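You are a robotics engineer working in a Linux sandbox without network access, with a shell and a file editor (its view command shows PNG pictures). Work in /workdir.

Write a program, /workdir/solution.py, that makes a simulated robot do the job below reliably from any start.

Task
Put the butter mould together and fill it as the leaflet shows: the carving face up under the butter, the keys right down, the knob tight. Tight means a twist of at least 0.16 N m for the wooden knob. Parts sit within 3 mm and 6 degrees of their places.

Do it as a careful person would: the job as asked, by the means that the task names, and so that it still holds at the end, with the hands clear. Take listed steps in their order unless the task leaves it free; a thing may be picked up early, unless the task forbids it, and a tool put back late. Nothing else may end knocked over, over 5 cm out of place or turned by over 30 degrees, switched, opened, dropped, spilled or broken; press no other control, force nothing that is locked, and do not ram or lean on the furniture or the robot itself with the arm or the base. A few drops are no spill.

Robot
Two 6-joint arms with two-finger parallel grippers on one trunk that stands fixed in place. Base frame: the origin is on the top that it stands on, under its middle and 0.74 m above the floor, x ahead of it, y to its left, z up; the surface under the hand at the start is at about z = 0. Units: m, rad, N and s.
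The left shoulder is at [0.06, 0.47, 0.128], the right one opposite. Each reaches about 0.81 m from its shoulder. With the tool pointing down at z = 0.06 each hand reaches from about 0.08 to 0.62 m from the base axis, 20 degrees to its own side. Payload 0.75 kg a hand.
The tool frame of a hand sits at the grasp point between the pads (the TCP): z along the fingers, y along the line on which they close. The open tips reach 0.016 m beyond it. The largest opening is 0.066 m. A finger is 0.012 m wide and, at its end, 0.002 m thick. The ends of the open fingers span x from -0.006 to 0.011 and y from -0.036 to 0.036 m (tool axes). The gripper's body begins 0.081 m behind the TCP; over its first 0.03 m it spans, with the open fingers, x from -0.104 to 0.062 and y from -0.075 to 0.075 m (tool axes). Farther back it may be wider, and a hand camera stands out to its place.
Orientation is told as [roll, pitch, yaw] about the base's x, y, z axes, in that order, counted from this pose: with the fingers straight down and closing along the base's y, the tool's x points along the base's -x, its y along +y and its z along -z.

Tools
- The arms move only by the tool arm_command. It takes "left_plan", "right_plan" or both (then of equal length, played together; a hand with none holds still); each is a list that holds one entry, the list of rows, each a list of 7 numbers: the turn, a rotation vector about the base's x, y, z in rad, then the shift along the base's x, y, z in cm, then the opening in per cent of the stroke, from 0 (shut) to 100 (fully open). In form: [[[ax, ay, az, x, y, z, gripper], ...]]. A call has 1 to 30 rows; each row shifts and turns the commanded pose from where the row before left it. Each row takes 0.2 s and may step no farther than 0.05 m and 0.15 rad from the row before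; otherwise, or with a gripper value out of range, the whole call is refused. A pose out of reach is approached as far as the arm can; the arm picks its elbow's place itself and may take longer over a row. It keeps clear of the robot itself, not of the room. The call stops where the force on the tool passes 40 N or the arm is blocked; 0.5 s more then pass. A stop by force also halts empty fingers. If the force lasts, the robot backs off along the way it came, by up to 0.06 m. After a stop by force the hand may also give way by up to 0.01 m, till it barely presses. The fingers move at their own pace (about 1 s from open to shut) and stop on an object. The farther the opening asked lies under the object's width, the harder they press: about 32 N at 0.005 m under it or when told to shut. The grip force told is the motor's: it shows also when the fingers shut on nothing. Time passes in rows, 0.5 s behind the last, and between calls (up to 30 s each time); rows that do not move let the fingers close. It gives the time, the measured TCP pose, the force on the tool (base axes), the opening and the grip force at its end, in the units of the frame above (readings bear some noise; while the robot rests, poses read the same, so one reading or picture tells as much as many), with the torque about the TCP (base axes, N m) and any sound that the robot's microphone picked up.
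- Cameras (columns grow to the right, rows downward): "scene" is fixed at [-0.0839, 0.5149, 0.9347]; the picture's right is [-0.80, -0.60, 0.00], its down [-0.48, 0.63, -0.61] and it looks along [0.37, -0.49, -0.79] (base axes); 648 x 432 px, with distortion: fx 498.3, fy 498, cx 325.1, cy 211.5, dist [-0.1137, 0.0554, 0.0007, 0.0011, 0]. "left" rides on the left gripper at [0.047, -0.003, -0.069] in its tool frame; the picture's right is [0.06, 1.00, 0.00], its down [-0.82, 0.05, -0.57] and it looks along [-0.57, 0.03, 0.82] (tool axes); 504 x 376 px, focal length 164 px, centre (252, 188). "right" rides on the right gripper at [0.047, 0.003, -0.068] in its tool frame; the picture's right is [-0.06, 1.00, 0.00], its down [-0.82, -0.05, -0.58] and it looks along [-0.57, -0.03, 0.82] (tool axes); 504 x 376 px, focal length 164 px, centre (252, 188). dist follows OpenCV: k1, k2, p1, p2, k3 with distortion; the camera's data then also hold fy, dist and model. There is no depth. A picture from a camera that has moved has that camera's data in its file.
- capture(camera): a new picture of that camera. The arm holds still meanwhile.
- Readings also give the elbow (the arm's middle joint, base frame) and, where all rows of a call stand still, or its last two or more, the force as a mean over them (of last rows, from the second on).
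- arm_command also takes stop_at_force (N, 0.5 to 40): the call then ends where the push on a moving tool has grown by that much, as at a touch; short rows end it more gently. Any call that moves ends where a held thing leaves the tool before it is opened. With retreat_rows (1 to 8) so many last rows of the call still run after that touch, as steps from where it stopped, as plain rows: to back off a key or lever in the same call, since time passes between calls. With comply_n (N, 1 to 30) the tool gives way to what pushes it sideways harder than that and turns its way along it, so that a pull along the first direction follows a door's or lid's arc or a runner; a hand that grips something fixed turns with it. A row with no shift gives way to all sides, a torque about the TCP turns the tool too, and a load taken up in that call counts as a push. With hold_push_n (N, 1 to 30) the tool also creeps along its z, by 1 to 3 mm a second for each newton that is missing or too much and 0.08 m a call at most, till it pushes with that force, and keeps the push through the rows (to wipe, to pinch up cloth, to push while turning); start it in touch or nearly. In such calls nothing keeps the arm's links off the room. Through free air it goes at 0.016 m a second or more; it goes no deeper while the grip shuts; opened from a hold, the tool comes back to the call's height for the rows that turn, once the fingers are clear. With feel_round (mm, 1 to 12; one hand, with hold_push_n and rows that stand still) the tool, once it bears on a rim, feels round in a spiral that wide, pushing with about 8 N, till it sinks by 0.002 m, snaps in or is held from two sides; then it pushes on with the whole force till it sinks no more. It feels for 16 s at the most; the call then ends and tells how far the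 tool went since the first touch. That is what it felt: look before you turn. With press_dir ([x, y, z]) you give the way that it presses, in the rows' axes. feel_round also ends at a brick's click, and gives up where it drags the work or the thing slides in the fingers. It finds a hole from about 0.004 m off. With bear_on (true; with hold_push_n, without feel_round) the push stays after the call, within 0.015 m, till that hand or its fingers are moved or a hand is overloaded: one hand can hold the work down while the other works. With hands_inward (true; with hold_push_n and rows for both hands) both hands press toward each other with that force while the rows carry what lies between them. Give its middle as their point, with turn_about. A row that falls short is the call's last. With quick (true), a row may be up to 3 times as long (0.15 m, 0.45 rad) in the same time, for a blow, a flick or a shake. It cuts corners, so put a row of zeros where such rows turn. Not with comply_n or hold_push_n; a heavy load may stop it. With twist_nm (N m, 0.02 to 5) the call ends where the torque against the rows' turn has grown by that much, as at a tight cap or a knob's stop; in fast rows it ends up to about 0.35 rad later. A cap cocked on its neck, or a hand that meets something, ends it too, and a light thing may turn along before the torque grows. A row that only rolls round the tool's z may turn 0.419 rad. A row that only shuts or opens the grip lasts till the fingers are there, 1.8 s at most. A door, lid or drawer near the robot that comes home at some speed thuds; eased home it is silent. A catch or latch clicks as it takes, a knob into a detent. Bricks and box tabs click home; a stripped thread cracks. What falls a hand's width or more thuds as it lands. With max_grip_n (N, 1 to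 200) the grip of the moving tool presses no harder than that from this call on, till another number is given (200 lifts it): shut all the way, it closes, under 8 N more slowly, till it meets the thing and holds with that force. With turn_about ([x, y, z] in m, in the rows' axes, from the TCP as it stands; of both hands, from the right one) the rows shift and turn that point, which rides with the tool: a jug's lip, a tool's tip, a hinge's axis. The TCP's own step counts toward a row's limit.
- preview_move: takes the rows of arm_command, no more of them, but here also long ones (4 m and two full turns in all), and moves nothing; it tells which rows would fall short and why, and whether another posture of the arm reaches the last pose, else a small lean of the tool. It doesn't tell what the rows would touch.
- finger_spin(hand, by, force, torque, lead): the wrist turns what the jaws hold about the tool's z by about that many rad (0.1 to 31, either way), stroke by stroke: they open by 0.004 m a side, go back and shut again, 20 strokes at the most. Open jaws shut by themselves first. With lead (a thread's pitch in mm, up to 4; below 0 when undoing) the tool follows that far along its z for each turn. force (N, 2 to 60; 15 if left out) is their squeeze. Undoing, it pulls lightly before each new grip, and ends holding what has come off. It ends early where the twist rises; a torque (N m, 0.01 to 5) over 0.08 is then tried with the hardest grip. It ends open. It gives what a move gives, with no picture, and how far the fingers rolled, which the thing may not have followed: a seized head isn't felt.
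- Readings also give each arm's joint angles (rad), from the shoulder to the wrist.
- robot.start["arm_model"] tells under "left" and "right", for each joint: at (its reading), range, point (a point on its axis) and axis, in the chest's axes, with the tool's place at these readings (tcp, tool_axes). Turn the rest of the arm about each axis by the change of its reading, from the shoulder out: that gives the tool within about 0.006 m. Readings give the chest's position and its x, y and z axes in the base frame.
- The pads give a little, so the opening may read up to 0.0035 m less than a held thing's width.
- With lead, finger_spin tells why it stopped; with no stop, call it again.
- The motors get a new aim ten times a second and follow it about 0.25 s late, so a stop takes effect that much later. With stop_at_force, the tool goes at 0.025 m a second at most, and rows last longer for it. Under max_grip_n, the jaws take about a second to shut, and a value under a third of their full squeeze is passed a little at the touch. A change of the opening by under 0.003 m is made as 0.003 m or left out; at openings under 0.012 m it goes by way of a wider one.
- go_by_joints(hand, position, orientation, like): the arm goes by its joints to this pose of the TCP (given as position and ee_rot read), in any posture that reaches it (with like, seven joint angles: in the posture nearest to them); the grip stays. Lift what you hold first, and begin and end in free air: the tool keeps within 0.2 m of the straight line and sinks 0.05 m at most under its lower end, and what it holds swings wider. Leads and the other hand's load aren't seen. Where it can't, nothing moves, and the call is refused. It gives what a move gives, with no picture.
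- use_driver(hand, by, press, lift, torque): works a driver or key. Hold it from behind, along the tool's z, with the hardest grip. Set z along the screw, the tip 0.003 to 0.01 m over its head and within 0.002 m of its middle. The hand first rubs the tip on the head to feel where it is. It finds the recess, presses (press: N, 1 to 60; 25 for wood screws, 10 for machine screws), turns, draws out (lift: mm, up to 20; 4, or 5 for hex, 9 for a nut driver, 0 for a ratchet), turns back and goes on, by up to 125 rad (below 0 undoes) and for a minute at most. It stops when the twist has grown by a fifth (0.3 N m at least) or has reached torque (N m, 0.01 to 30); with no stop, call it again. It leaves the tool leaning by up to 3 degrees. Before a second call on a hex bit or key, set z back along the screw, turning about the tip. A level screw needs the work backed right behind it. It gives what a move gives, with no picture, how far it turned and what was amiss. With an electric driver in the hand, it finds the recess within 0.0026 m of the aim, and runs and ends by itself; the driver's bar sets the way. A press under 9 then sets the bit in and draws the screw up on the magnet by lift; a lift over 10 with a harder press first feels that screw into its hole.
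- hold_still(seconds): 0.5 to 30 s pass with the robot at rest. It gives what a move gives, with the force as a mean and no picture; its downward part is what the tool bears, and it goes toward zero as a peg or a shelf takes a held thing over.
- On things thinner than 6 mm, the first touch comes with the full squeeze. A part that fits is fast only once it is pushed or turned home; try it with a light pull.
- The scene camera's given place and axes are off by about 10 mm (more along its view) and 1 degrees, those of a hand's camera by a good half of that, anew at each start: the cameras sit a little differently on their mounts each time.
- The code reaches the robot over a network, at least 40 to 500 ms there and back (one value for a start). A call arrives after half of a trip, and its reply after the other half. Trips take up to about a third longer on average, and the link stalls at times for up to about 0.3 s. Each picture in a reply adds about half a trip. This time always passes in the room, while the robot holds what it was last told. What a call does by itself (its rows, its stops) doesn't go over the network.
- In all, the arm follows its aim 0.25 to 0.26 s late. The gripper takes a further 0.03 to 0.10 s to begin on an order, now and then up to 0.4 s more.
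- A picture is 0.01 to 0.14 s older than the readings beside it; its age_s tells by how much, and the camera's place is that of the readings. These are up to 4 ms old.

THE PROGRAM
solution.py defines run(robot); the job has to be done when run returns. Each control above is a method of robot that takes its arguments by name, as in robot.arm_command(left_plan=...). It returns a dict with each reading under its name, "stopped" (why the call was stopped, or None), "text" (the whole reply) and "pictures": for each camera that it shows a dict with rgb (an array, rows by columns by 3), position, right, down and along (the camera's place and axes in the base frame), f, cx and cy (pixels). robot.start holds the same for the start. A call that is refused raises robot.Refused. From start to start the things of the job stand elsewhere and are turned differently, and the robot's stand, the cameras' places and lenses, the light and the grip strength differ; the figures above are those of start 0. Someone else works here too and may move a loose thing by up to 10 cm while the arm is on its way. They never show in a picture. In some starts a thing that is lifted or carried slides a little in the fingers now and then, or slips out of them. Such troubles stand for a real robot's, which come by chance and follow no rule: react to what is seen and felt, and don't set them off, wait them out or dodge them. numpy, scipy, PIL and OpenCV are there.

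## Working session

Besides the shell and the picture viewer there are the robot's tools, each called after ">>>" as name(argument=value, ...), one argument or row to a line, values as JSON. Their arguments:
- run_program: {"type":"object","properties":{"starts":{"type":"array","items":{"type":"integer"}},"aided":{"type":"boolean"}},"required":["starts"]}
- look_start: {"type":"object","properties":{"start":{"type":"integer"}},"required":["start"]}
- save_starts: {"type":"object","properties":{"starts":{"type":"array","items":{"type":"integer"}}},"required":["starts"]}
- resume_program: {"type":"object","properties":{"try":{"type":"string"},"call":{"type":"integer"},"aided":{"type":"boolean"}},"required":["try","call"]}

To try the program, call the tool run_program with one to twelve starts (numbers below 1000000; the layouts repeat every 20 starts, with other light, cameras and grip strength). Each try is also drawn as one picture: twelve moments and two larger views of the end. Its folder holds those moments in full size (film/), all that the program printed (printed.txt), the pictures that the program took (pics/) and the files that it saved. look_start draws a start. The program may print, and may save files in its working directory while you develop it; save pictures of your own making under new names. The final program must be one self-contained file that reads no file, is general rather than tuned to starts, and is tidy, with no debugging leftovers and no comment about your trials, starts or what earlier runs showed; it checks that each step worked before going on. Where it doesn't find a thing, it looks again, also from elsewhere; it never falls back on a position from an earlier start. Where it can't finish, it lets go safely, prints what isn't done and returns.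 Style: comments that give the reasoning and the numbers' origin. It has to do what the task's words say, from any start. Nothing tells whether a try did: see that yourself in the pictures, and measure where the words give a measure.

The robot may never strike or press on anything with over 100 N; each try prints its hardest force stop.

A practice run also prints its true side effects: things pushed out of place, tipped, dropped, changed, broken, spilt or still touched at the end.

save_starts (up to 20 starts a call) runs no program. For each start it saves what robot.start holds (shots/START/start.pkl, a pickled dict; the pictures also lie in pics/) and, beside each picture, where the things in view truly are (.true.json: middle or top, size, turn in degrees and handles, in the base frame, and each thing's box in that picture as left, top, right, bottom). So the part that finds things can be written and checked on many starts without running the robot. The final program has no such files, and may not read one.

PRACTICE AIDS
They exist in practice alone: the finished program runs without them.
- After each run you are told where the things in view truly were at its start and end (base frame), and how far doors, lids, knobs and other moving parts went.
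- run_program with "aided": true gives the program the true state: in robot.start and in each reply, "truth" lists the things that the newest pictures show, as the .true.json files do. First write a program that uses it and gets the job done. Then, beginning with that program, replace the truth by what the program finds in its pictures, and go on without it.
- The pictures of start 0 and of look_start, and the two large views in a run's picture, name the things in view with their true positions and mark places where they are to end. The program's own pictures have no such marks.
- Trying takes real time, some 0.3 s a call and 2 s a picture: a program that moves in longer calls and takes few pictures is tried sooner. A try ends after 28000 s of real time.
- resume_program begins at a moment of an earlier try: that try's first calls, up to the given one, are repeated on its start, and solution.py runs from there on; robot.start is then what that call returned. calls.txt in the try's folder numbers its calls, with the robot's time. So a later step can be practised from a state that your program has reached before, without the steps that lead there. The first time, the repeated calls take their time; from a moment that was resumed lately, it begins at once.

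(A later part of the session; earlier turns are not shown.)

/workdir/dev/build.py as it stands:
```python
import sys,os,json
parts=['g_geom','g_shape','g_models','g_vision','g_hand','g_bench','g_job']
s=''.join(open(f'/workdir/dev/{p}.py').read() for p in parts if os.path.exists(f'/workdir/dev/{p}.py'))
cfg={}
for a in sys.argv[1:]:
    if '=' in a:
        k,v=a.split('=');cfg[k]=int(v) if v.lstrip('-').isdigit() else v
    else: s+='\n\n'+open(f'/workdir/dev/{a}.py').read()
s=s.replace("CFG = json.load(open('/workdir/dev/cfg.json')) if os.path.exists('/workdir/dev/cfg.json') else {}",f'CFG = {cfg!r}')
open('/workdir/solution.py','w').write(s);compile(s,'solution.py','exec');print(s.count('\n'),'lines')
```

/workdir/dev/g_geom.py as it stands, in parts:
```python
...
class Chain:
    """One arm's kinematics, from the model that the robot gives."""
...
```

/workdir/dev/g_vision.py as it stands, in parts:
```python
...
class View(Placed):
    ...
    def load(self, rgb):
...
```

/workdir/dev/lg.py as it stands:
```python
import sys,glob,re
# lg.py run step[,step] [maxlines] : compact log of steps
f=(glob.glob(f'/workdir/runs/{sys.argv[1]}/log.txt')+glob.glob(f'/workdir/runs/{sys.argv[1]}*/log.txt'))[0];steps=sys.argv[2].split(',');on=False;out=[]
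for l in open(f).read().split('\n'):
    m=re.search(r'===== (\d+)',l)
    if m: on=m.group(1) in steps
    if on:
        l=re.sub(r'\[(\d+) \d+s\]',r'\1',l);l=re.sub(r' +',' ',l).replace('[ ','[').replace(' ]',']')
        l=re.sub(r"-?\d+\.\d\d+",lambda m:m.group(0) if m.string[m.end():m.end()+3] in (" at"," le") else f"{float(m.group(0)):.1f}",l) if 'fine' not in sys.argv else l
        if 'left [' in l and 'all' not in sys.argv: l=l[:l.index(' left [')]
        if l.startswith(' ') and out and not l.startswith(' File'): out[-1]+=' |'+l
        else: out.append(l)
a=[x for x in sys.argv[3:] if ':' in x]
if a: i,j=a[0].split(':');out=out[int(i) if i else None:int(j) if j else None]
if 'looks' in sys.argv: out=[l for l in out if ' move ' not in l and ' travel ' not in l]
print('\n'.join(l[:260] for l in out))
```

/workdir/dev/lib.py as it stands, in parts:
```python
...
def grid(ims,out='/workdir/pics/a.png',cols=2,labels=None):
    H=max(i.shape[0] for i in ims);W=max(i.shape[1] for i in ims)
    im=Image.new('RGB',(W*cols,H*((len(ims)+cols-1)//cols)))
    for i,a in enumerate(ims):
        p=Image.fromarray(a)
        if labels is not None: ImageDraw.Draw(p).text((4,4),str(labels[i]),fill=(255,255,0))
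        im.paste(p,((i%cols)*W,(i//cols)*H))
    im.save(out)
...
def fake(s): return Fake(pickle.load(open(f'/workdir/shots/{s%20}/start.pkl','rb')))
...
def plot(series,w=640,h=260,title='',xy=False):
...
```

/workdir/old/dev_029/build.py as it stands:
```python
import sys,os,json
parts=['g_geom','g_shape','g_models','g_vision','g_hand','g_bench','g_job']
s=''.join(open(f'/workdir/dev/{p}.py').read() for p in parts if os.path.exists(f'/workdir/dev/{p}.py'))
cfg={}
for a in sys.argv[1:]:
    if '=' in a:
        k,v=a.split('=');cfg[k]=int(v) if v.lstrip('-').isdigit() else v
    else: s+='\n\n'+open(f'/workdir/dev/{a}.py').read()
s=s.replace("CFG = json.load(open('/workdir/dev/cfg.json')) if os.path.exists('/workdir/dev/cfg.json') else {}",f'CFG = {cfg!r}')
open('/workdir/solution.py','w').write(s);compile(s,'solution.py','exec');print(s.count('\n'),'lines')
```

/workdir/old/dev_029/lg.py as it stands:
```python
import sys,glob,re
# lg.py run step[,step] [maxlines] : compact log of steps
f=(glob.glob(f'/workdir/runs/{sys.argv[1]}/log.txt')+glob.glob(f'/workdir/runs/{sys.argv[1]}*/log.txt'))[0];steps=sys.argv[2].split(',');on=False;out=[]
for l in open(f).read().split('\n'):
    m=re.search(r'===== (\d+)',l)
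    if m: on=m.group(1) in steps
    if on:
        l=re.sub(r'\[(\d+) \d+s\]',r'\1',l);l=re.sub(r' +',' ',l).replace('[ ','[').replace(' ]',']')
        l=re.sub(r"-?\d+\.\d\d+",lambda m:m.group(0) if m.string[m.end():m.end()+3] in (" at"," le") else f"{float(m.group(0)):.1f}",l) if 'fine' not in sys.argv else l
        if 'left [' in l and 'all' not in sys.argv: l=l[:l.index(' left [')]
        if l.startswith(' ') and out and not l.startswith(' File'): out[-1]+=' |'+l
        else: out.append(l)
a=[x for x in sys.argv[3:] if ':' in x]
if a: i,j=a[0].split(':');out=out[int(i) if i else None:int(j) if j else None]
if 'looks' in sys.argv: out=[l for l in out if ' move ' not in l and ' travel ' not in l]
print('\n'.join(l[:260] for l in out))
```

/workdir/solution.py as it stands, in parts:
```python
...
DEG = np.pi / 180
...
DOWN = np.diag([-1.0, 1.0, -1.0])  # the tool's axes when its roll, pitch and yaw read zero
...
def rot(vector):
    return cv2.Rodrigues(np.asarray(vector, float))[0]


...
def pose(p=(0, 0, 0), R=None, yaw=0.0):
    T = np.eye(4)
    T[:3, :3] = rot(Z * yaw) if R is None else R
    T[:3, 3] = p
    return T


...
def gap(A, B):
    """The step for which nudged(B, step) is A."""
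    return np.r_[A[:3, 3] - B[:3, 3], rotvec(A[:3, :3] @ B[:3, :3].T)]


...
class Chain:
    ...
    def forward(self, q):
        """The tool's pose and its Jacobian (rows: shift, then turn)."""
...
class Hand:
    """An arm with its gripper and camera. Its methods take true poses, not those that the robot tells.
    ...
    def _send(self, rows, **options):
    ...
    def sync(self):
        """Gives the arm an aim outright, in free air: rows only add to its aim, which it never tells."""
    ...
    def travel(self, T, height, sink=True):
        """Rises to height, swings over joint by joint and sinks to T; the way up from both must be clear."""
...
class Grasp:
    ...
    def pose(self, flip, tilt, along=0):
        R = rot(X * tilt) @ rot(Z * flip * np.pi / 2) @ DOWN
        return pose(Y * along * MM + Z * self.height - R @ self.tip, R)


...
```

View /workdir/pics/a.png

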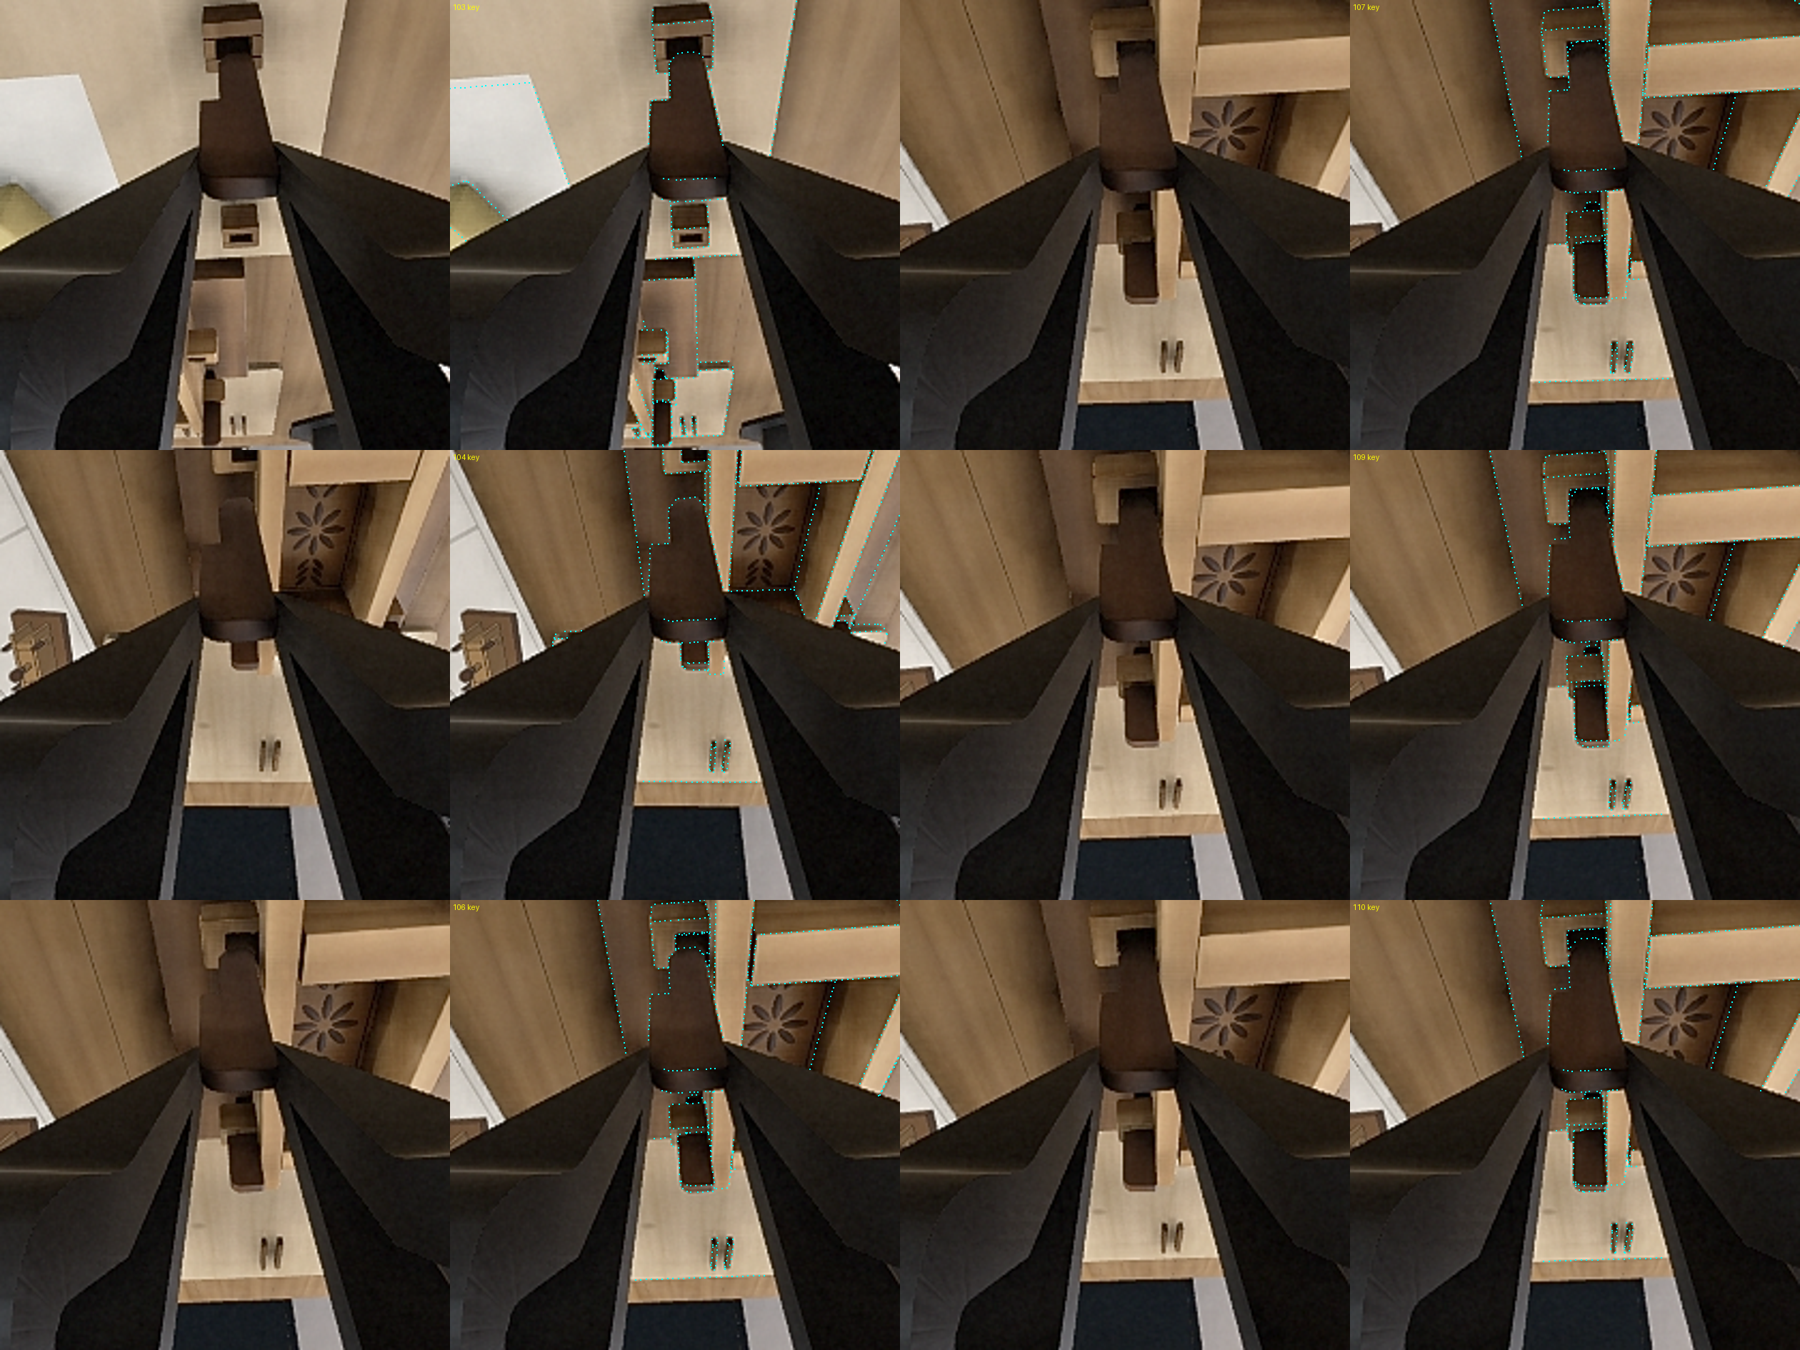

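```bash
cd /workdir; cat dev/x_id.py; head -30 runs/030_start4/calls.txt | cut -c1-250; ls runs/008* runs/009* runs/010* runs/011* runs/012* runs/014_start1 runs/015_start1 | head -80
```

```text
import pickle
np.set_printoptions(linewidth=200,suppress=True,precision=2)
def run(robot):
    H=Hand(robot,'left'),Hand(robot,'right');log=[];rng=np.random.default_rng(1)
    for h in H: h.sync();h.travel(pose([0.26,h.sign*0.47,0.22],DOWN))
    h=H[0];foot=pose([0,0,0.074])
    for y,tilt in ((.07,10),(-.1,35)):
      for name,K,lift,pace in (('full',1,8,.004),('sh+el',np.array([0,1,1,0,0,0]),8,.004),('sh',np.array([0,1,0,0,0,0]),8,.004),('full slow',1,8,.0015),('full 15',1,15,.004)):
        h.K=K;T=pose([.335,y,.14]+rng.normal(0,.004,3),rot(X*-tilt*DEG)@rot(Z*-90*DEG)@DOWN);h.travel(shifted(T,0.02*Z));bias=np.zeros(3);M=[]
        for i in range(9):
            h.move(shifted(T,bias+lift*MM*Z),pace=.006,rest=1);h.move(shifted(T,bias),pace=pace,rest=2)
            m=(T@foot)[:3,3]-(h.T@foot)[:3,3];M.append(m/MM);bias=bias+0.7*m
        M=np.array(M);log.append((y,name,M));print(y,name,'first',M[0],'rms',np.sqrt((M[2:]**2).mean(0)))
    h.travel(pose([0.26,h.sign*0.47,0.22],DOWN))
    pickle.dump((log,robot.start),open('log.pkl','wb'))
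1 0.9 s go_by_joints
2 5.1 s arm_command
3 6.2 s go_by_joints
4 11.0 s arm_command
5 15.8 s arm_command
6 16.1 s capture
7 19.3 s arm_command
8 19.6 s capture
9 25.2 s arm_command
10 25.5 s capture
11 28.9 s arm_command
12 29.2 s capture
13 34.4 s arm_command
14 34.7 s capture
15 37.5 s arm_command
16 37.8 s capture
17 43.0 s arm_command
18 43.2 s capture
19 49.0 s arm_command
20 49.3 s capture
21 54.5 s arm_command
22 54.8 s capture
23 60.4 s arm_command
24 60.7 s capture
25 62.9 s arm_command
26 67.9 s arm_command
27 68.2 s capture
28 73.8 s arm_command
29 74.1 s capture
30 77.5 s arm_command
runs/008_start1:
calls.txt
film
film.png
pics
printed.txt
solution.py

runs/009_start1:
calls.txt
film
film.png
log.pkl
pics
printed.txt
solution.py

runs/010_start1:
calls.txt
film
film.png
log.pkl
pics
printed.txt
solution.py

runs/011_start1:
calls.txt
film
film.png
log.pkl
pics
printed.txt
solution.py

runs/012_start1:
calls.txt
film
film.png
log.pkl
pics
printed.txt
solution.py

runs/014_start1:
calls.txt
checks.pkl
film
film.png
log.txt
pics
printed.txt
solution.py
views.pkl

runs/015_start1:
calls.txt
checks.pkl
film
film.png
log.txt
pics
printed.txt
solution.py
views.pkl
```

```bash
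cd /workdir; cat > dev/x_id2.py <<'E'
import pickle
np.set_printoptions(linewidth=200,suppress=True,precision=2)
def run(robot):
    H=Hand(robot,'left'),Hand(robot,'right');log=[]
    for h in H: h.sync();h.travel(pose([0.26,h.sign*0.47,0.22],DOWN),0.15)
    h=H[1]
    def go(aim,rest=2):
        step=gap(h.chain.forward(aim)[0],h.chain.forward(h.aim)[0]);h.aim=aim
        h._send([np.r_[step[3:],100*step[:3]]]+[np.zeros(6)]*rest);return h.q.copy()
    for y,tilt in ((-.044,10),):
        T=pose([.385,y,.16],rot(X*tilt*DEG)@rot(Z*90*DEG)@DOWN);h.travel(T,0.15);h.sync();a0=h.aim.copy()
        unitstep=np.array([.7,1.5,1,.7,1,.7])*1e-3
        seq=list(range(1,26))+list(range(24,-26,-1))+list(range(-24,1))
        for k in seq:
            q=go(a0+k*unitstep);log.append(('A',h.aim.copy(),q,robot_t(h)))
        for n in range(4): q=go(h.aim,4);log.append(('rest',h.aim.copy(),q,0))
        seq=list(range(3,27,3))+list(range(21,-27,-3))+list(range(-21,1,3))
        for k in seq:
            q=go(a0+k*unitstep);log.append(('B',h.aim.copy(),q,0))
            q=go(a0+k*unitstep,3);log.append(('B2',h.aim.copy(),q,0))
    h.travel(pose([0.26,h.sign*0.47,0.22],DOWN),0.15)
    pickle.dump((log,a0),open('log.pkl','wb'))
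def robot_t(h): return 0
E
cp solution.py /tmp/sol_dev.py; python3 dev/build.py x_id2
```

```text
1710 lines
```

>>> run_program(
  starts=[4,7],
)

```text
start 4: the program ran to its end; ended at 268 s after 175 calls; force stops 0; side effects: none; picture: runs/031_start4/film.png
truly, at the start (base frame, m): mould plinth middle [0.335, 0.015, 0.011], turned -90.0 degrees; end board middle [0.302, 0.25, 0.045], turned -90.0 degrees; side board middle [0.262, 0.38, 0.041], turned -90.0 degrees; end board middle [0.302, 0.345, 0.045], turned -3.0 degrees; side board middle [0.347, 0.38, 0.041], turned -90.0 degrees; walnut key middle [0.251, -0.155, 0.046], turned -90.0 degrees; walnut key middle [0.25, -0.215, 0.046], turned -90.0 degrees; walnut key middle [0.25, -0.275, 0.046], turned -90.0 degrees; walnut key middle [0.25, -0.335, 0.046], turned -90.0 degrees; carved block middle [0.479, 0.311, 0.016], turned -25.0 degrees; butter block middle [0.422, -0.161, 0.029], turned 15.0 degrees; presser plate middle [0.502, -0.324, 0.032], turned -180.0 degrees; wooden knob middle [0.472, -0.26, 0.027], turned -90.0 degrees; butter board middle [0.362, -0.28, 0.016], turned -90.0 degrees; mould board middle [0.362, 0.31, 0.011], turned -90.0 degrees; butter mould leaflet middle [0.635, 0.015, 0.133], turned -90.0 degrees
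truly, at the end (base frame, m): mould plinth middle [0.335, 0.015, 0.011], turned -90.0 degrees; end board middle [0.302, 0.25, 0.045], turned -90.0 degrees; side board middle [0.262, 0.38, 0.041], turned -90.0 degrees; end board middle [0.302, 0.345, 0.045], turned -3.0 degrees; side board middle [0.347, 0.38, 0.041], turned -90.0 degrees; walnut key middle [0.251, -0.155, 0.046], turned -90.0 degrees; walnut key middle [0.25, -0.215, 0.046], turned -90.0 degrees; walnut key middle [0.25, -0.275, 0.046], turned -90.0 degrees; walnut key middle [0.25, -0.335, 0.046], turned -90.0 degrees; carved block middle [0.479, 0.311, 0.016], turned -25.0 degrees; butter block middle [0.422, -0.161, 0.029], turned 15.0 degrees; presser plate middle [0.502, -0.324, 0.032], turned -180.0 degrees; wooden knob middle [0.472, -0.26, 0.027], turned -90.0 degrees; mould board middle [0.362, 0.31, 0.011], turned -90.0 degrees; butter board middle [0.362, -0.28, 0.016], turned -90.0 degrees

start 7: the program ran to its end; ended at 226 s after 175 calls; force stops 0; side effects: none; picture: runs/031_start7/film.png
truly, at the start (base frame, m): mould plinth middle [0.335, -0.085, 0.011], turned -90.0 degrees; end board middle [0.302, 0.15, 0.045], turned -90.0 degrees; side board middle [0.262, 0.28, 0.041], turned -90.0 degrees; end board middle [0.302, 0.08, 0.045], turned -90.0 degrees; side board middle [0.347, 0.28, 0.041], turned -90.0 degrees; walnut key middle [0.251, -0.255, 0.046], turned -90.0 degrees; walnut key middle [0.25, -0.315, 0.046], turned -90.0 degrees; walnut key middle [0.25, -0.375, 0.046], turned -90.0 degrees; walnut key middle [0.25, -0.435, 0.046], turned -90.0 degrees; carved block middle [0.45, 0.304, 0.016], turned 81.0 degrees; butter block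 middle [0.344, -0.247, 0.029], turned -18.0 degrees; presser plate middle [0.374, -0.519, 0.032], turned -103.0 degrees; wooden knob middle [0.396, -0.359, 0.027], turned 143.0 degrees; butter board middle [0.362, -0.38, 0.016], turned -90.0 degrees; mould board middle [0.362, 0.21, 0.011], turned -90.0 degrees; butter mould leaflet middle [0.635, -0.085, 0.133], turned -90.0 degrees
truly, at the end (base frame, m): mould plinth middle [0.335, -0.085, 0.011], turned -90.0 degrees; end board middle [0.302, 0.15, 0.045], turned -90.0 degrees; side board middle [0.262, 0.28, 0.041], turned -90.0 degrees; end board middle [0.302, 0.08, 0.045], turned -90.0 degrees; side board middle [0.347, 0.28, 0.041], turned -90.0 degrees; walnut key middle [0.251, -0.255, 0.046], turned -90.0 degrees; walnut key middle [0.25, -0.315, 0.046], turned -90.0 degrees; walnut key middle [0.25, -0.375, 0.046], turned -90.0 degrees; walnut key middle [0.25, -0.435, 0.046], turned -90.0 degrees; carved block middle [0.45, 0.304, 0.016], turned 81.0 degrees; butter block middle [0.344, -0.247, 0.029], turned -18.0 degrees; presser plate middle [0.374, -0.519, 0.032], turned -103.0 degrees; wooden knob middle [0.396, -0.359, 0.027], turned 143.0 degrees; butter board middle [0.362, -0.38, 0.016], turned -90.0 degrees; mould board middle [0.362, 0.21, 0.011], turned -90.0 degrees
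```

```bash
cd /workdir; cat > dev/t18.py <<'E'
exec(open('/workdir/dev/lib.py').read())
ims=[]
for j in range(6):
  for r in ('031_start4','031_start7'):
    log,a0=pickle.load(open(f'/workdir/runs/{r}/log.pkl','rb'))
    S=[]
    for tag in ('A','B','B2'):
        L=[e for e in log if e[0]==tag];A=np.array([e[1] for e in L])-a0;Q=np.array([e[2] for e in L])-a0
        S.append((A[:,j]*1e3,Q[:,j]*1e3))
    ims.append(plot(S,480,300,f'{r} j{j}',xy=True))
grid(ims,cols=4)
E
python3 dev/t18.py
```

```text
(no output)
```

View /workdir/pics/a.png

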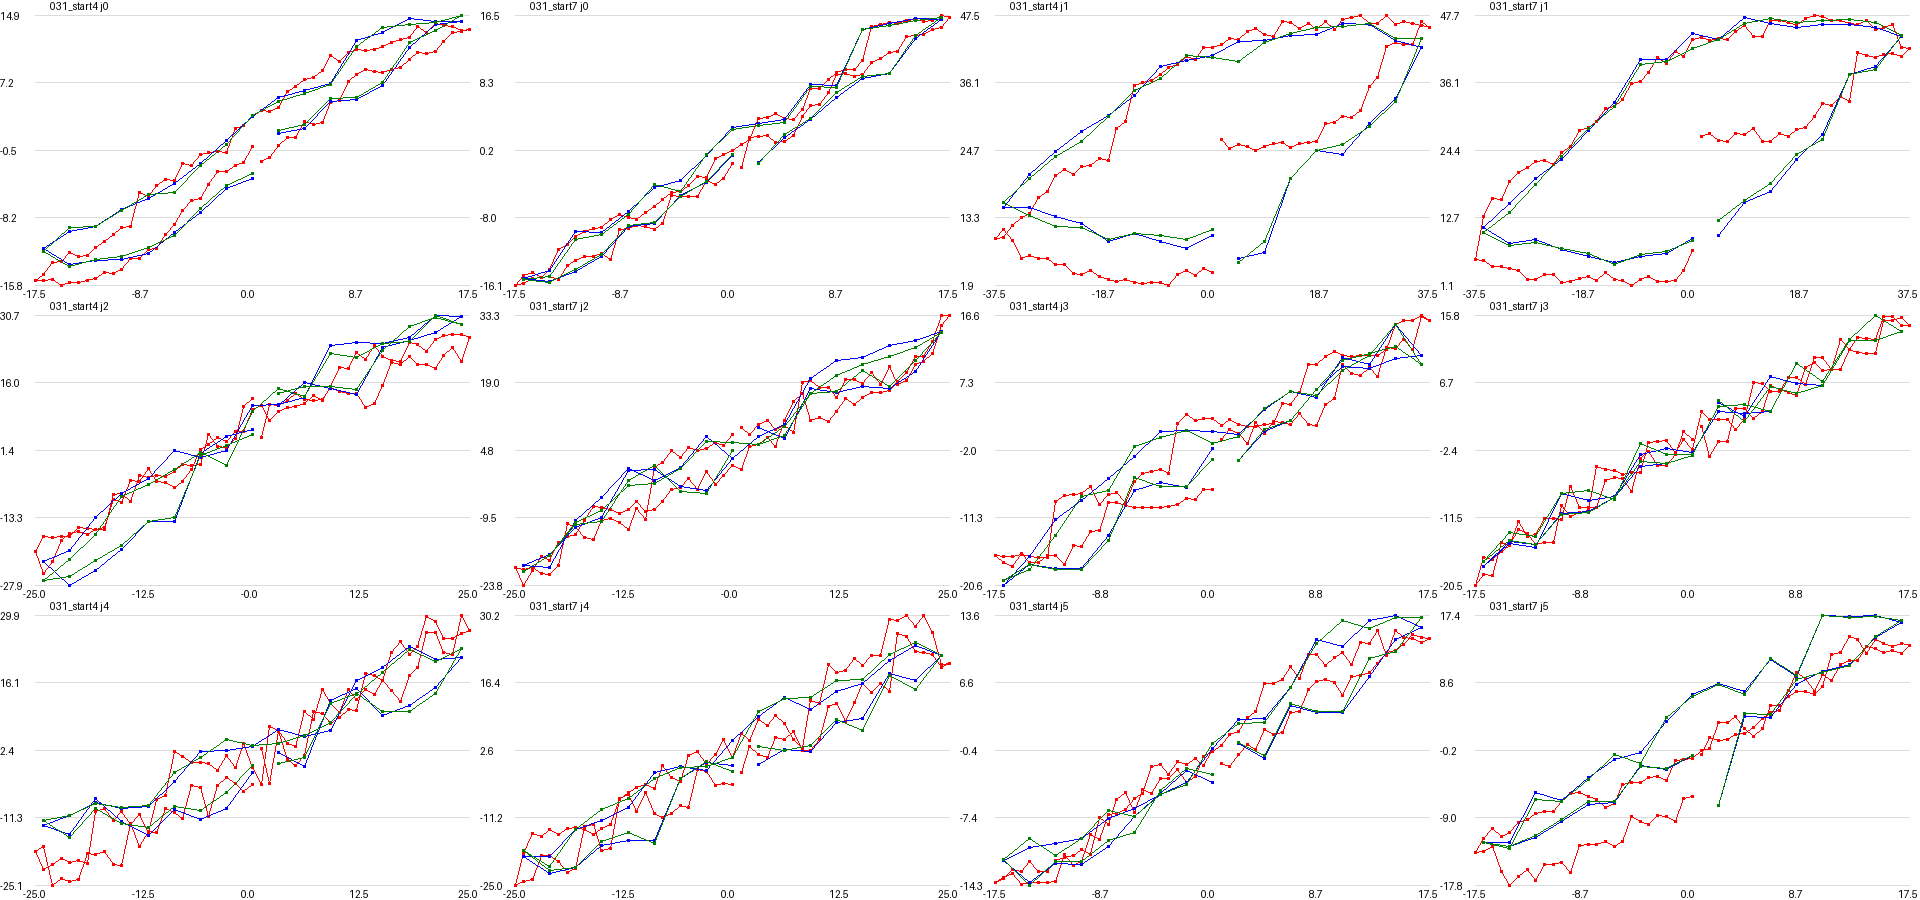

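```bash
cd /workdir; for r in 008 009 010 011 012; do echo == $r; head -c 1500 runs/${r}_start1/printed.txt; done; cat > dev/t18.py <<'E'
exec(open('/workdir/dev/lib.py').read())
ims=[]
for r in ('031_start4','031_start7'):
    log,a0=pickle.load(open(f'/workdir/runs/{r}/log.pkl','rb'));C=Chain(fake(int(r[-1])).start,'right')
    T0=C.forward(a0)[0]
    for j in range(6):
        S=[]
        for tag in ('A','B','B2'):
            L=[e for e in log if e[0]==tag];A=np.array([gap(C.forward(e[1])[0],T0) for e in L]);Q=np.array([gap(C.forward(e[2])[0],T0) for e in L])
            S.append(((np.array([e[1] for e in L])-a0)[:,1]*1e3,Q[:,j]*1e3))
        ims.append(plot(S,480,300,f'{r} c{j}',xy=True))
    print(np.array([e[2]-a0 for e in log if e[0]=='rest'])*1e3)
    print(np.array([gap(C.forward(e[2])[0],T0) for e in log if e[0]=='rest'])*1e3)
grid(ims,cols=4)
E
python3 dev/t18.py
```

```text
== 008
q [0.96 0.46 1.26 0.   1.42 0.96]
1 0 0 mean [ 0.5  2.4 14.1  0.7 -7.2 -0.5] sd [ 1.5 16.   6.1  2.7  3.4  2.1] xyz sd [1.63 1.34 8.29] creep [0.7 0.6 2.4]
1 1.5 1.5 mean [ 1.2  1.6 17.7 -0.8 -8.7  3.3] sd [1.  7.8 7.9 1.3 4.2 0.9] xyz sd [0.97 0.93 2.33] creep [-0.4  0.2 -3.8]
1 2.5 2.5 mean [  0.6  -2.   22.7  -0.8 -11.6   3.7] sd [1.7 4.3 7.7 1.1 5.3 1.3] xyz sd [1.05 0.76 1.09] creep [ 1.   1.3 -5.2]
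1 4.0 1.0 mean [ 0.1  1.  14.3 -0.2 -7.6  3.1] sd [1.8 3.  4.9 2.  4.  2. ] xyz sd [0.6  0.69 1.99] creep [-0.1  0.3 -4.2]
2 1.0 1.0 mean [-0.7  1.3 17.   1.4 -8.8  2.2] sd [1.3 4.9 5.1 2.4 3.8 2.4] xyz sd [0.58 0.74 2.35] creep [ 1.3 -0.4  2. ]
2 1.5 1.5 mean [ -0.1  -3.9  23.2   2.  -10.7   3.9] sd [1.2 2.4 3.9 2.1 2.2 1.4] xyz sd [0.71 0.7  0.39] creep [ 0.1 -1.2  0.9]
2 2.0 0.8 mean [-0.6 -1.8 14.6  1.8 -5.1  3.1] sd [0.9 3.5 2.9 0.7 3.5 2.4] xyz sd [0.35 0.45 2.23] creep [ 0.   1.1 -2.9]
q [ 0.97  0.47  1.26 -0.02  1.43  2.54]
1 0 0 mean [  7.1  11.3  -2.2 -21.1  19.1  13.7] sd [ 2.4 13.2  5.2  2.5  2.6  2.6] xyz sd [1.21 1.32 6.32] creep [ 0.8 -0.3  2.1]
1 1.5 1.5 mean [  6.3  10.6  -2.  -20.3  21.9  10. ] sd [1.6 5.4 4.3 0.5 4.7 1.4] xyz sd [1.02 0.53 3.5 ] creep [-0.8 -0.9  1. ]
1 2.5 2.5 mean [  4.2  11.4  -5.2 -20.6  21.7   9.2] sd [1.3 2.6 5.4 0.7 3.2 1.3] xyz sd [0.61 1.09 0.95] creep [ 0.9  0.6 -6.8]
1 4.0 1.0 mean [  4.1  13.7  -4.7 -17.4  21.4  10. ] sd [2.3 3.6 5.2 1.1 3.9 2.3] xyz sd [1.06 0.64 2.8 ] creep [ 1.4 -1.9 -2.4]
2 1.0 1.0 mean [  2.3  15.8 -12.3 -1== 009
== 010
== 011
== 012
plain lat [0.96 0.81 0.63 0.65 0.71 0.99 0.87 0.56 0.65 0.44 0.56 0.33] z 1.49 rot 2.9 bias [  7.31 -26.79   5.2  -20.65 -16.36  13.08]
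soft lat [1.39 0.67 0.56 0.49 0.59 0.39 0.38 0.36 0.36 0.39 0.69 0.38] z 1.59 rot 2.2 bias [  9.59 -25.38  16.85 -19.82 -23.42  10.51]
wrist lat [1.16 1.08 0.57 0.42 0.99 0.89 0.57 0.36 0.51 0.59 0.4  0.45] z 1.23 rot 11.4 bias [  8.64 -21.07  12.16 -24.03 -13.87  18.44]
wrist1 lat [2.06 0.95 0.66 0.5  0.42 0.54 0.62 0.64 0.81 0.45 0.44 0.53] z 1.46 rot 16.6 bias [  6.89 -13.86  10.03 -22.   -20.64  15.61]
wristsoft lat [1.06 0.63 0.7  0.48 0.83 0.71 0.4  1.02 0.51 0.33 0.47 0.37] z 0.82 rot 7.9 bias [  5.48 -13.51   7.63 -21.8  -17.58  16.81]
[[ 0.54  4.06 12.97 -7.58 -5.22  0.11]
 [ 1.31  5.45 11.04 -9.01 -3.23  1.08]
 [ 1.59  5.5  11.3  -9.05 -3.56  1.33]
 [ 1.75  5.2  12.13 -9.06 -4.11  1.42]]
[[  0.19  -1.69  -6.49 -13.94   1.71  -0.44]
 [  0.09  -1.59  -6.69 -15.94   1.71  -0.44]
 [ -0.01  -1.49  -6.79 -15.94   1.7   -0.44]
 [ -0.11  -1.49  -6.9  -15.94   1.71  -0.44]]
[[-0.78  8.78  5.23 -2.4  -1.96 -5.37]
 [-0.65  9.1   5.36 -2.41 -2.42 -5.29]
 [-0.5   8.79  6.2  -2.43 -2.97 -5.2 ]
 [-0.65  9.02  7.15 -2.39 -4.13 -5.49]]
[[  0.6   -0.69  -6.45 -10.94   4.74   4.15]
 [  0.6   -0.59  -6.65 -10.94   4.74   4.15]
 [  0.5   -0.59  -6.75 -10.94   4.74   4.15]
 [  0.6   -0.58  -7.15 -10.94   4.74   4.15]]
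```

```bash
cd /workdir; python3 dev/lg.py 030_start4 8,9,10 | tail -n +66 | head -80 | cut -c1-200
```

```text
402 bring miss [-2.3 -0.9 -4.3] now [52.7 -60.2 40.6] [0.7 -0.5 -0.6] trim [0.9 -1.8 0.4]
403 look#113 0.79 | load 0.66 at [52.8 -60.2 41.0] [0.7 -0.5 -0.5] tips [-0.5 2.3 63.1] [15.9 -0.6 -0.3] | mould 0.81 at [-0.3 0.1 0.3] | now [52.7 -60.2 40.7] [0.7 -0.6 -0.5] | en [-0.5 0.1 0.3 -1.1 
404 bring miss [0.4 3.2 0.9] now [50.9 -58.0 47.2] [-0.1 0.1 -0.2] trim [0.9 -1.8 0.4]
405 bring miss [-3.0 -0.9 -0.5] now [54.3 -53.9 46.1] [0.5 -0.4 -0.3] trim [0.9 -1.8 0.4]
406 bring miss [1.3 2.0 0.8] now [49.9 -56.9 42.3] [-0.1 -0.1 -0.1] trim [-0.9 -2.3 0.1]
407 bring miss [1.0 -0.7 -1.9] now [50.1 -54.2 42.5] [0.3 -0.2 -0.2] trim [-0.1 -1.1 0.6]
408 bring miss [0.4 -1.1 -3.7] now [50.6 -53.8 41.8] [0.4 -0.3 -0.3] trim [-0.1 -1.1 0.6]
409 true walnut [0.4, -0.0, 0.1] -91.0 6;
409 look#114 0.75 | load 0.62 at [50.6 -50.9 41.9] [2.4 -0.1 -0.3] tips [-0.4 1.7 63.1] [13.9 -0.8 -0.2] | mould 0.82 at [-0.7 0.2 0.3] | now [50.9 -51.0 41.6] [2.4 0.0 -0.3] | en [-0.2 -0.4 0.1 -0.4 
409 TROUBLE the key does not go in
410 grip 0 -> 18.0 33.1
411 move r off [-0.8 -0.7 -4.3] [-0.2 0.3 -0.1] q2 1.0 tw -0.0 w 18.0
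412 ===== 9 review
413 travel r off [0.9 1.1 1.0] [-0.0 -0.1 0.2] q2 2.1 tw 0.0 w 18.0
414 travel l off [-0.1 -1.2 -0.6] [0.1 -0.1 0.3] q2 0.8 tw 0.0 w 65.7
415 true walnut [0.2, -0.5, 0.2] 177.0 11;
415 look#115 0.78 | mould 0.82 at [-0.6 0.5 0.1] | si [0.1 -0.1 0.0 0.2 0.1 0.0] | si [-1.6 -0.0 0.1 0.3 -0.1 -0.5] | ke [0.2 0.1 0.0 -0.5 0.4 0.2] | ke [-0.6 0. -0.0 -0.2 -0.7 -0.8] | en [-0.5 -0.1 -
415 ===== 10 key
416 travel l off [0.7 -1.4 -1.5] [-0.1 -0.1 -0.1] q2 2.1 tw 0.0 w 65.7
417 travel r off [0.4 1.6 33.6] [2.9 -2.1 -0.1] q2 1.0 tw -0.0 w 18.0
418 true walnut [0.4, -0.0, 0.2] -90.0 7;
418 look#116 0.76 | load 0.73 at [55.0 -54.0 105.6] [5.1 -2.9 -0.3] tips [-0.3 1.2 63.1] [11.6 -0.0 -0.1] | mould 0.83 at [-1.2 0.3 0.3] | now [55.5 -54.0 105.3] [5.1 -2.8 -0.5] | en [-0.4 -0.1 0.0 -0
419 bring miss [0.2 1.3 0.8] now [53.6 -60.2 70.5] [-0.1 -0.0 -0.1] trim [0. 0. 0.]
420 true walnut [0.4, -0.0, 0.1] -90.0 1;
420 look#117 0.81 | load 0.68 at [53.5 -59.5 70.3] [0.1 -0.5 -0.0] tips [-0.2 1.3 63.1] [11.3 0.2 -0.2] | mould 0.81 at [-0.9 1.0 0.0] | now [53.6 -59.6 70.3] [0.1 -0.5 0.1] | en [-0.2 -0.2 -0.0 -0.4 
421 bring miss [0.0 -0.6 0.4] now [53.6 -58.0 51.1] [0.2 -0.3 -0.1] trim [0. 0. 0.]
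422 look#118 0.82 | load 0.60 at [53.3 -57.8 51.4] [0.2 -0.3 -0.1] tips [-0.2 1.3 63.1] [11.3 0.2 -0.2] | mould 0.81 at [-0.8 0.9 -0.0] | now [53.4 -57.6 51.1] [0.2 -0.3 -0.1] | en [-0.2 -0.1 0.0 -0.4
423 bring miss [-0.1 -0.3 0.3] now [49.6 -58.2 49.4] [0.1 0.0 -0.0] trim [0. 0. 0.]
424 bring miss [-1.2 -0.1 0.] now [50.8 -58.4 47.2] [0.1 -0.3 -0.1] trim [0. 0. 0.]
425 bring miss [-0.9 -0.1 0.9] now [50.5 -58.4 43.8] [0.1 -0.3 -0.2] trim [-0.8 -0.1 0.]
426 bring miss [0.5 1.3 1.9] now [49.1 -59.9 40.4] [-0.2 -0.0 -0.2] trim [-1.3 -0.1 0.5]
427 bring miss [0.6 0.8 -0.7] now [49.1 -59.4 40.5] [-0.1 -0.0 -0.2] trim [-1.3 -0.1 0.5]
428 bring miss [0.5 0.4 0.8] now [49.2 -59.0 36.4] [-0. -0.2 -0.0] trim [-1.3 -0.1 0.5]
429 true walnut [0.4, -0.0, 0.1] -90.0 1;
429 look#119 0.83 | load 0.68 at [49.1 -60.1 36.6] [-0.8 -0.4 0.2] tips [-0.3 1.5 63.1] [12.2 0.4 -0.5] | mould 0.82 at [-0.8 1.1 -0.1] | now [49.3 -60.2 36.5] [-0.9 -0.4 0.2] | en [-0.4 -0.2 -0. -0.3
429 entered [-1.3 -0.1 0.5]
430 bring miss [0.8 0.4 -0.1] now [49.0 -59.6 32.7] [-0.2 -0.3 0.1] trim [-1.3 -0.1 0.5]
431 bring miss [0.6 0.3 0.1] now [49.3 -59.5 28.5] [0.1 -0.2 -0.2] trim [-1.3 -0.1 0.5]
432 bring miss [0.5 -0.3 -1.5] now [49.4 -58.9 26.1] [0.2 -0.3 -0.3] trim [-1.3 -0.1 0.5]
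433 bring miss [0.3 -0.5 -2.3] now [49.5 -58.6 22.9] [0.3 -0.3 -0.3] trim [-1.3 -0.1 0.5]
434 bring miss [0.8 0.6 0.5] now [49.1 -59.7 16.2] [0. -0.1 0.1] trim [-1.3 -0.1 0.5]
435 bring miss [0.6 -0.4 -0.7] now [49.3 -58.8 13.3] [0.3 -0.2 0.0] trim [-1.3 -0.1 0.5]
436 bring miss [0.8 -0.3 -1.3] now [49.1 -58.9 10.0] [0.3 -0.2 -0.1] trim [-1.3 -0.1 0.5]
437 bring miss [0.1 -0.5 -3.0] now [49.8 -58.7 7.8] [0.3 -0.4 -0.1] trim [-1.3 -0.1 0.5]
438 true walnut [0.4, -0.0, 0.1] -91.0 1;
438 look#120 0.81 | load 0.62 at [50.0 -58.2 7.7] [0.5 -0.6 -0.2] tips [-0.3 1.5 63.1] [12.2 0.4 -0.5] | mould 0.81 at [-0.8 0.6 0.1] | now [50.1 -58.1 7.3] [0.5 -0.5 -0.2] | en [-0.6 0.2 0.2 -0.4 -0.
439 move r off [-0.1 -0.1 -0.3] [0.1 0.0 -0.] q2 1.1 tw 0.0 w 18.0
440 grip 28 -> 27.9 0.0
441 move r off [-2.2 -0.9 -1.8] [-0.1 0.0 0.0] q2 1.1 tw 0.0 w 27.9
442 look#121 0.83 | mould 0.82 at [-0.9 0.8 0.1] | si [0.6 0.3 0.0 0.0 -0.3 -0.1] | si [-1.2 0.0 0.0 0.0 -0.5 -1.1] | ke [0.2 0.1 0.1 -0.8 0.4 -0.0] | ke [0. -0. 0. 0. 0. -0.] | ke [0.3 -0.0 0.0 -0.4 
443 travel r off [-0.3 -0.5 -1.2] [0.1 -0.1 0.2] q2 0.7 tw 0.0 w 66.0
444 look#122 0.79 | mould 0.84 at [-0.9 0.6 0.0] | si [0.2 0.0 0.0 0.1 0.2 0.2] | si [-1.4 0.0 0.0 0.0 -0.4 -0.5] | ke [0. 0.1 0.0 -0.5 -0.0 -0.0] | ke [-0.6 0.0 -0.0 -0.2 -0.8 -0.7] | ke [0.1 0.1 0.0
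444 confirmed key 0.74 at n 78
```

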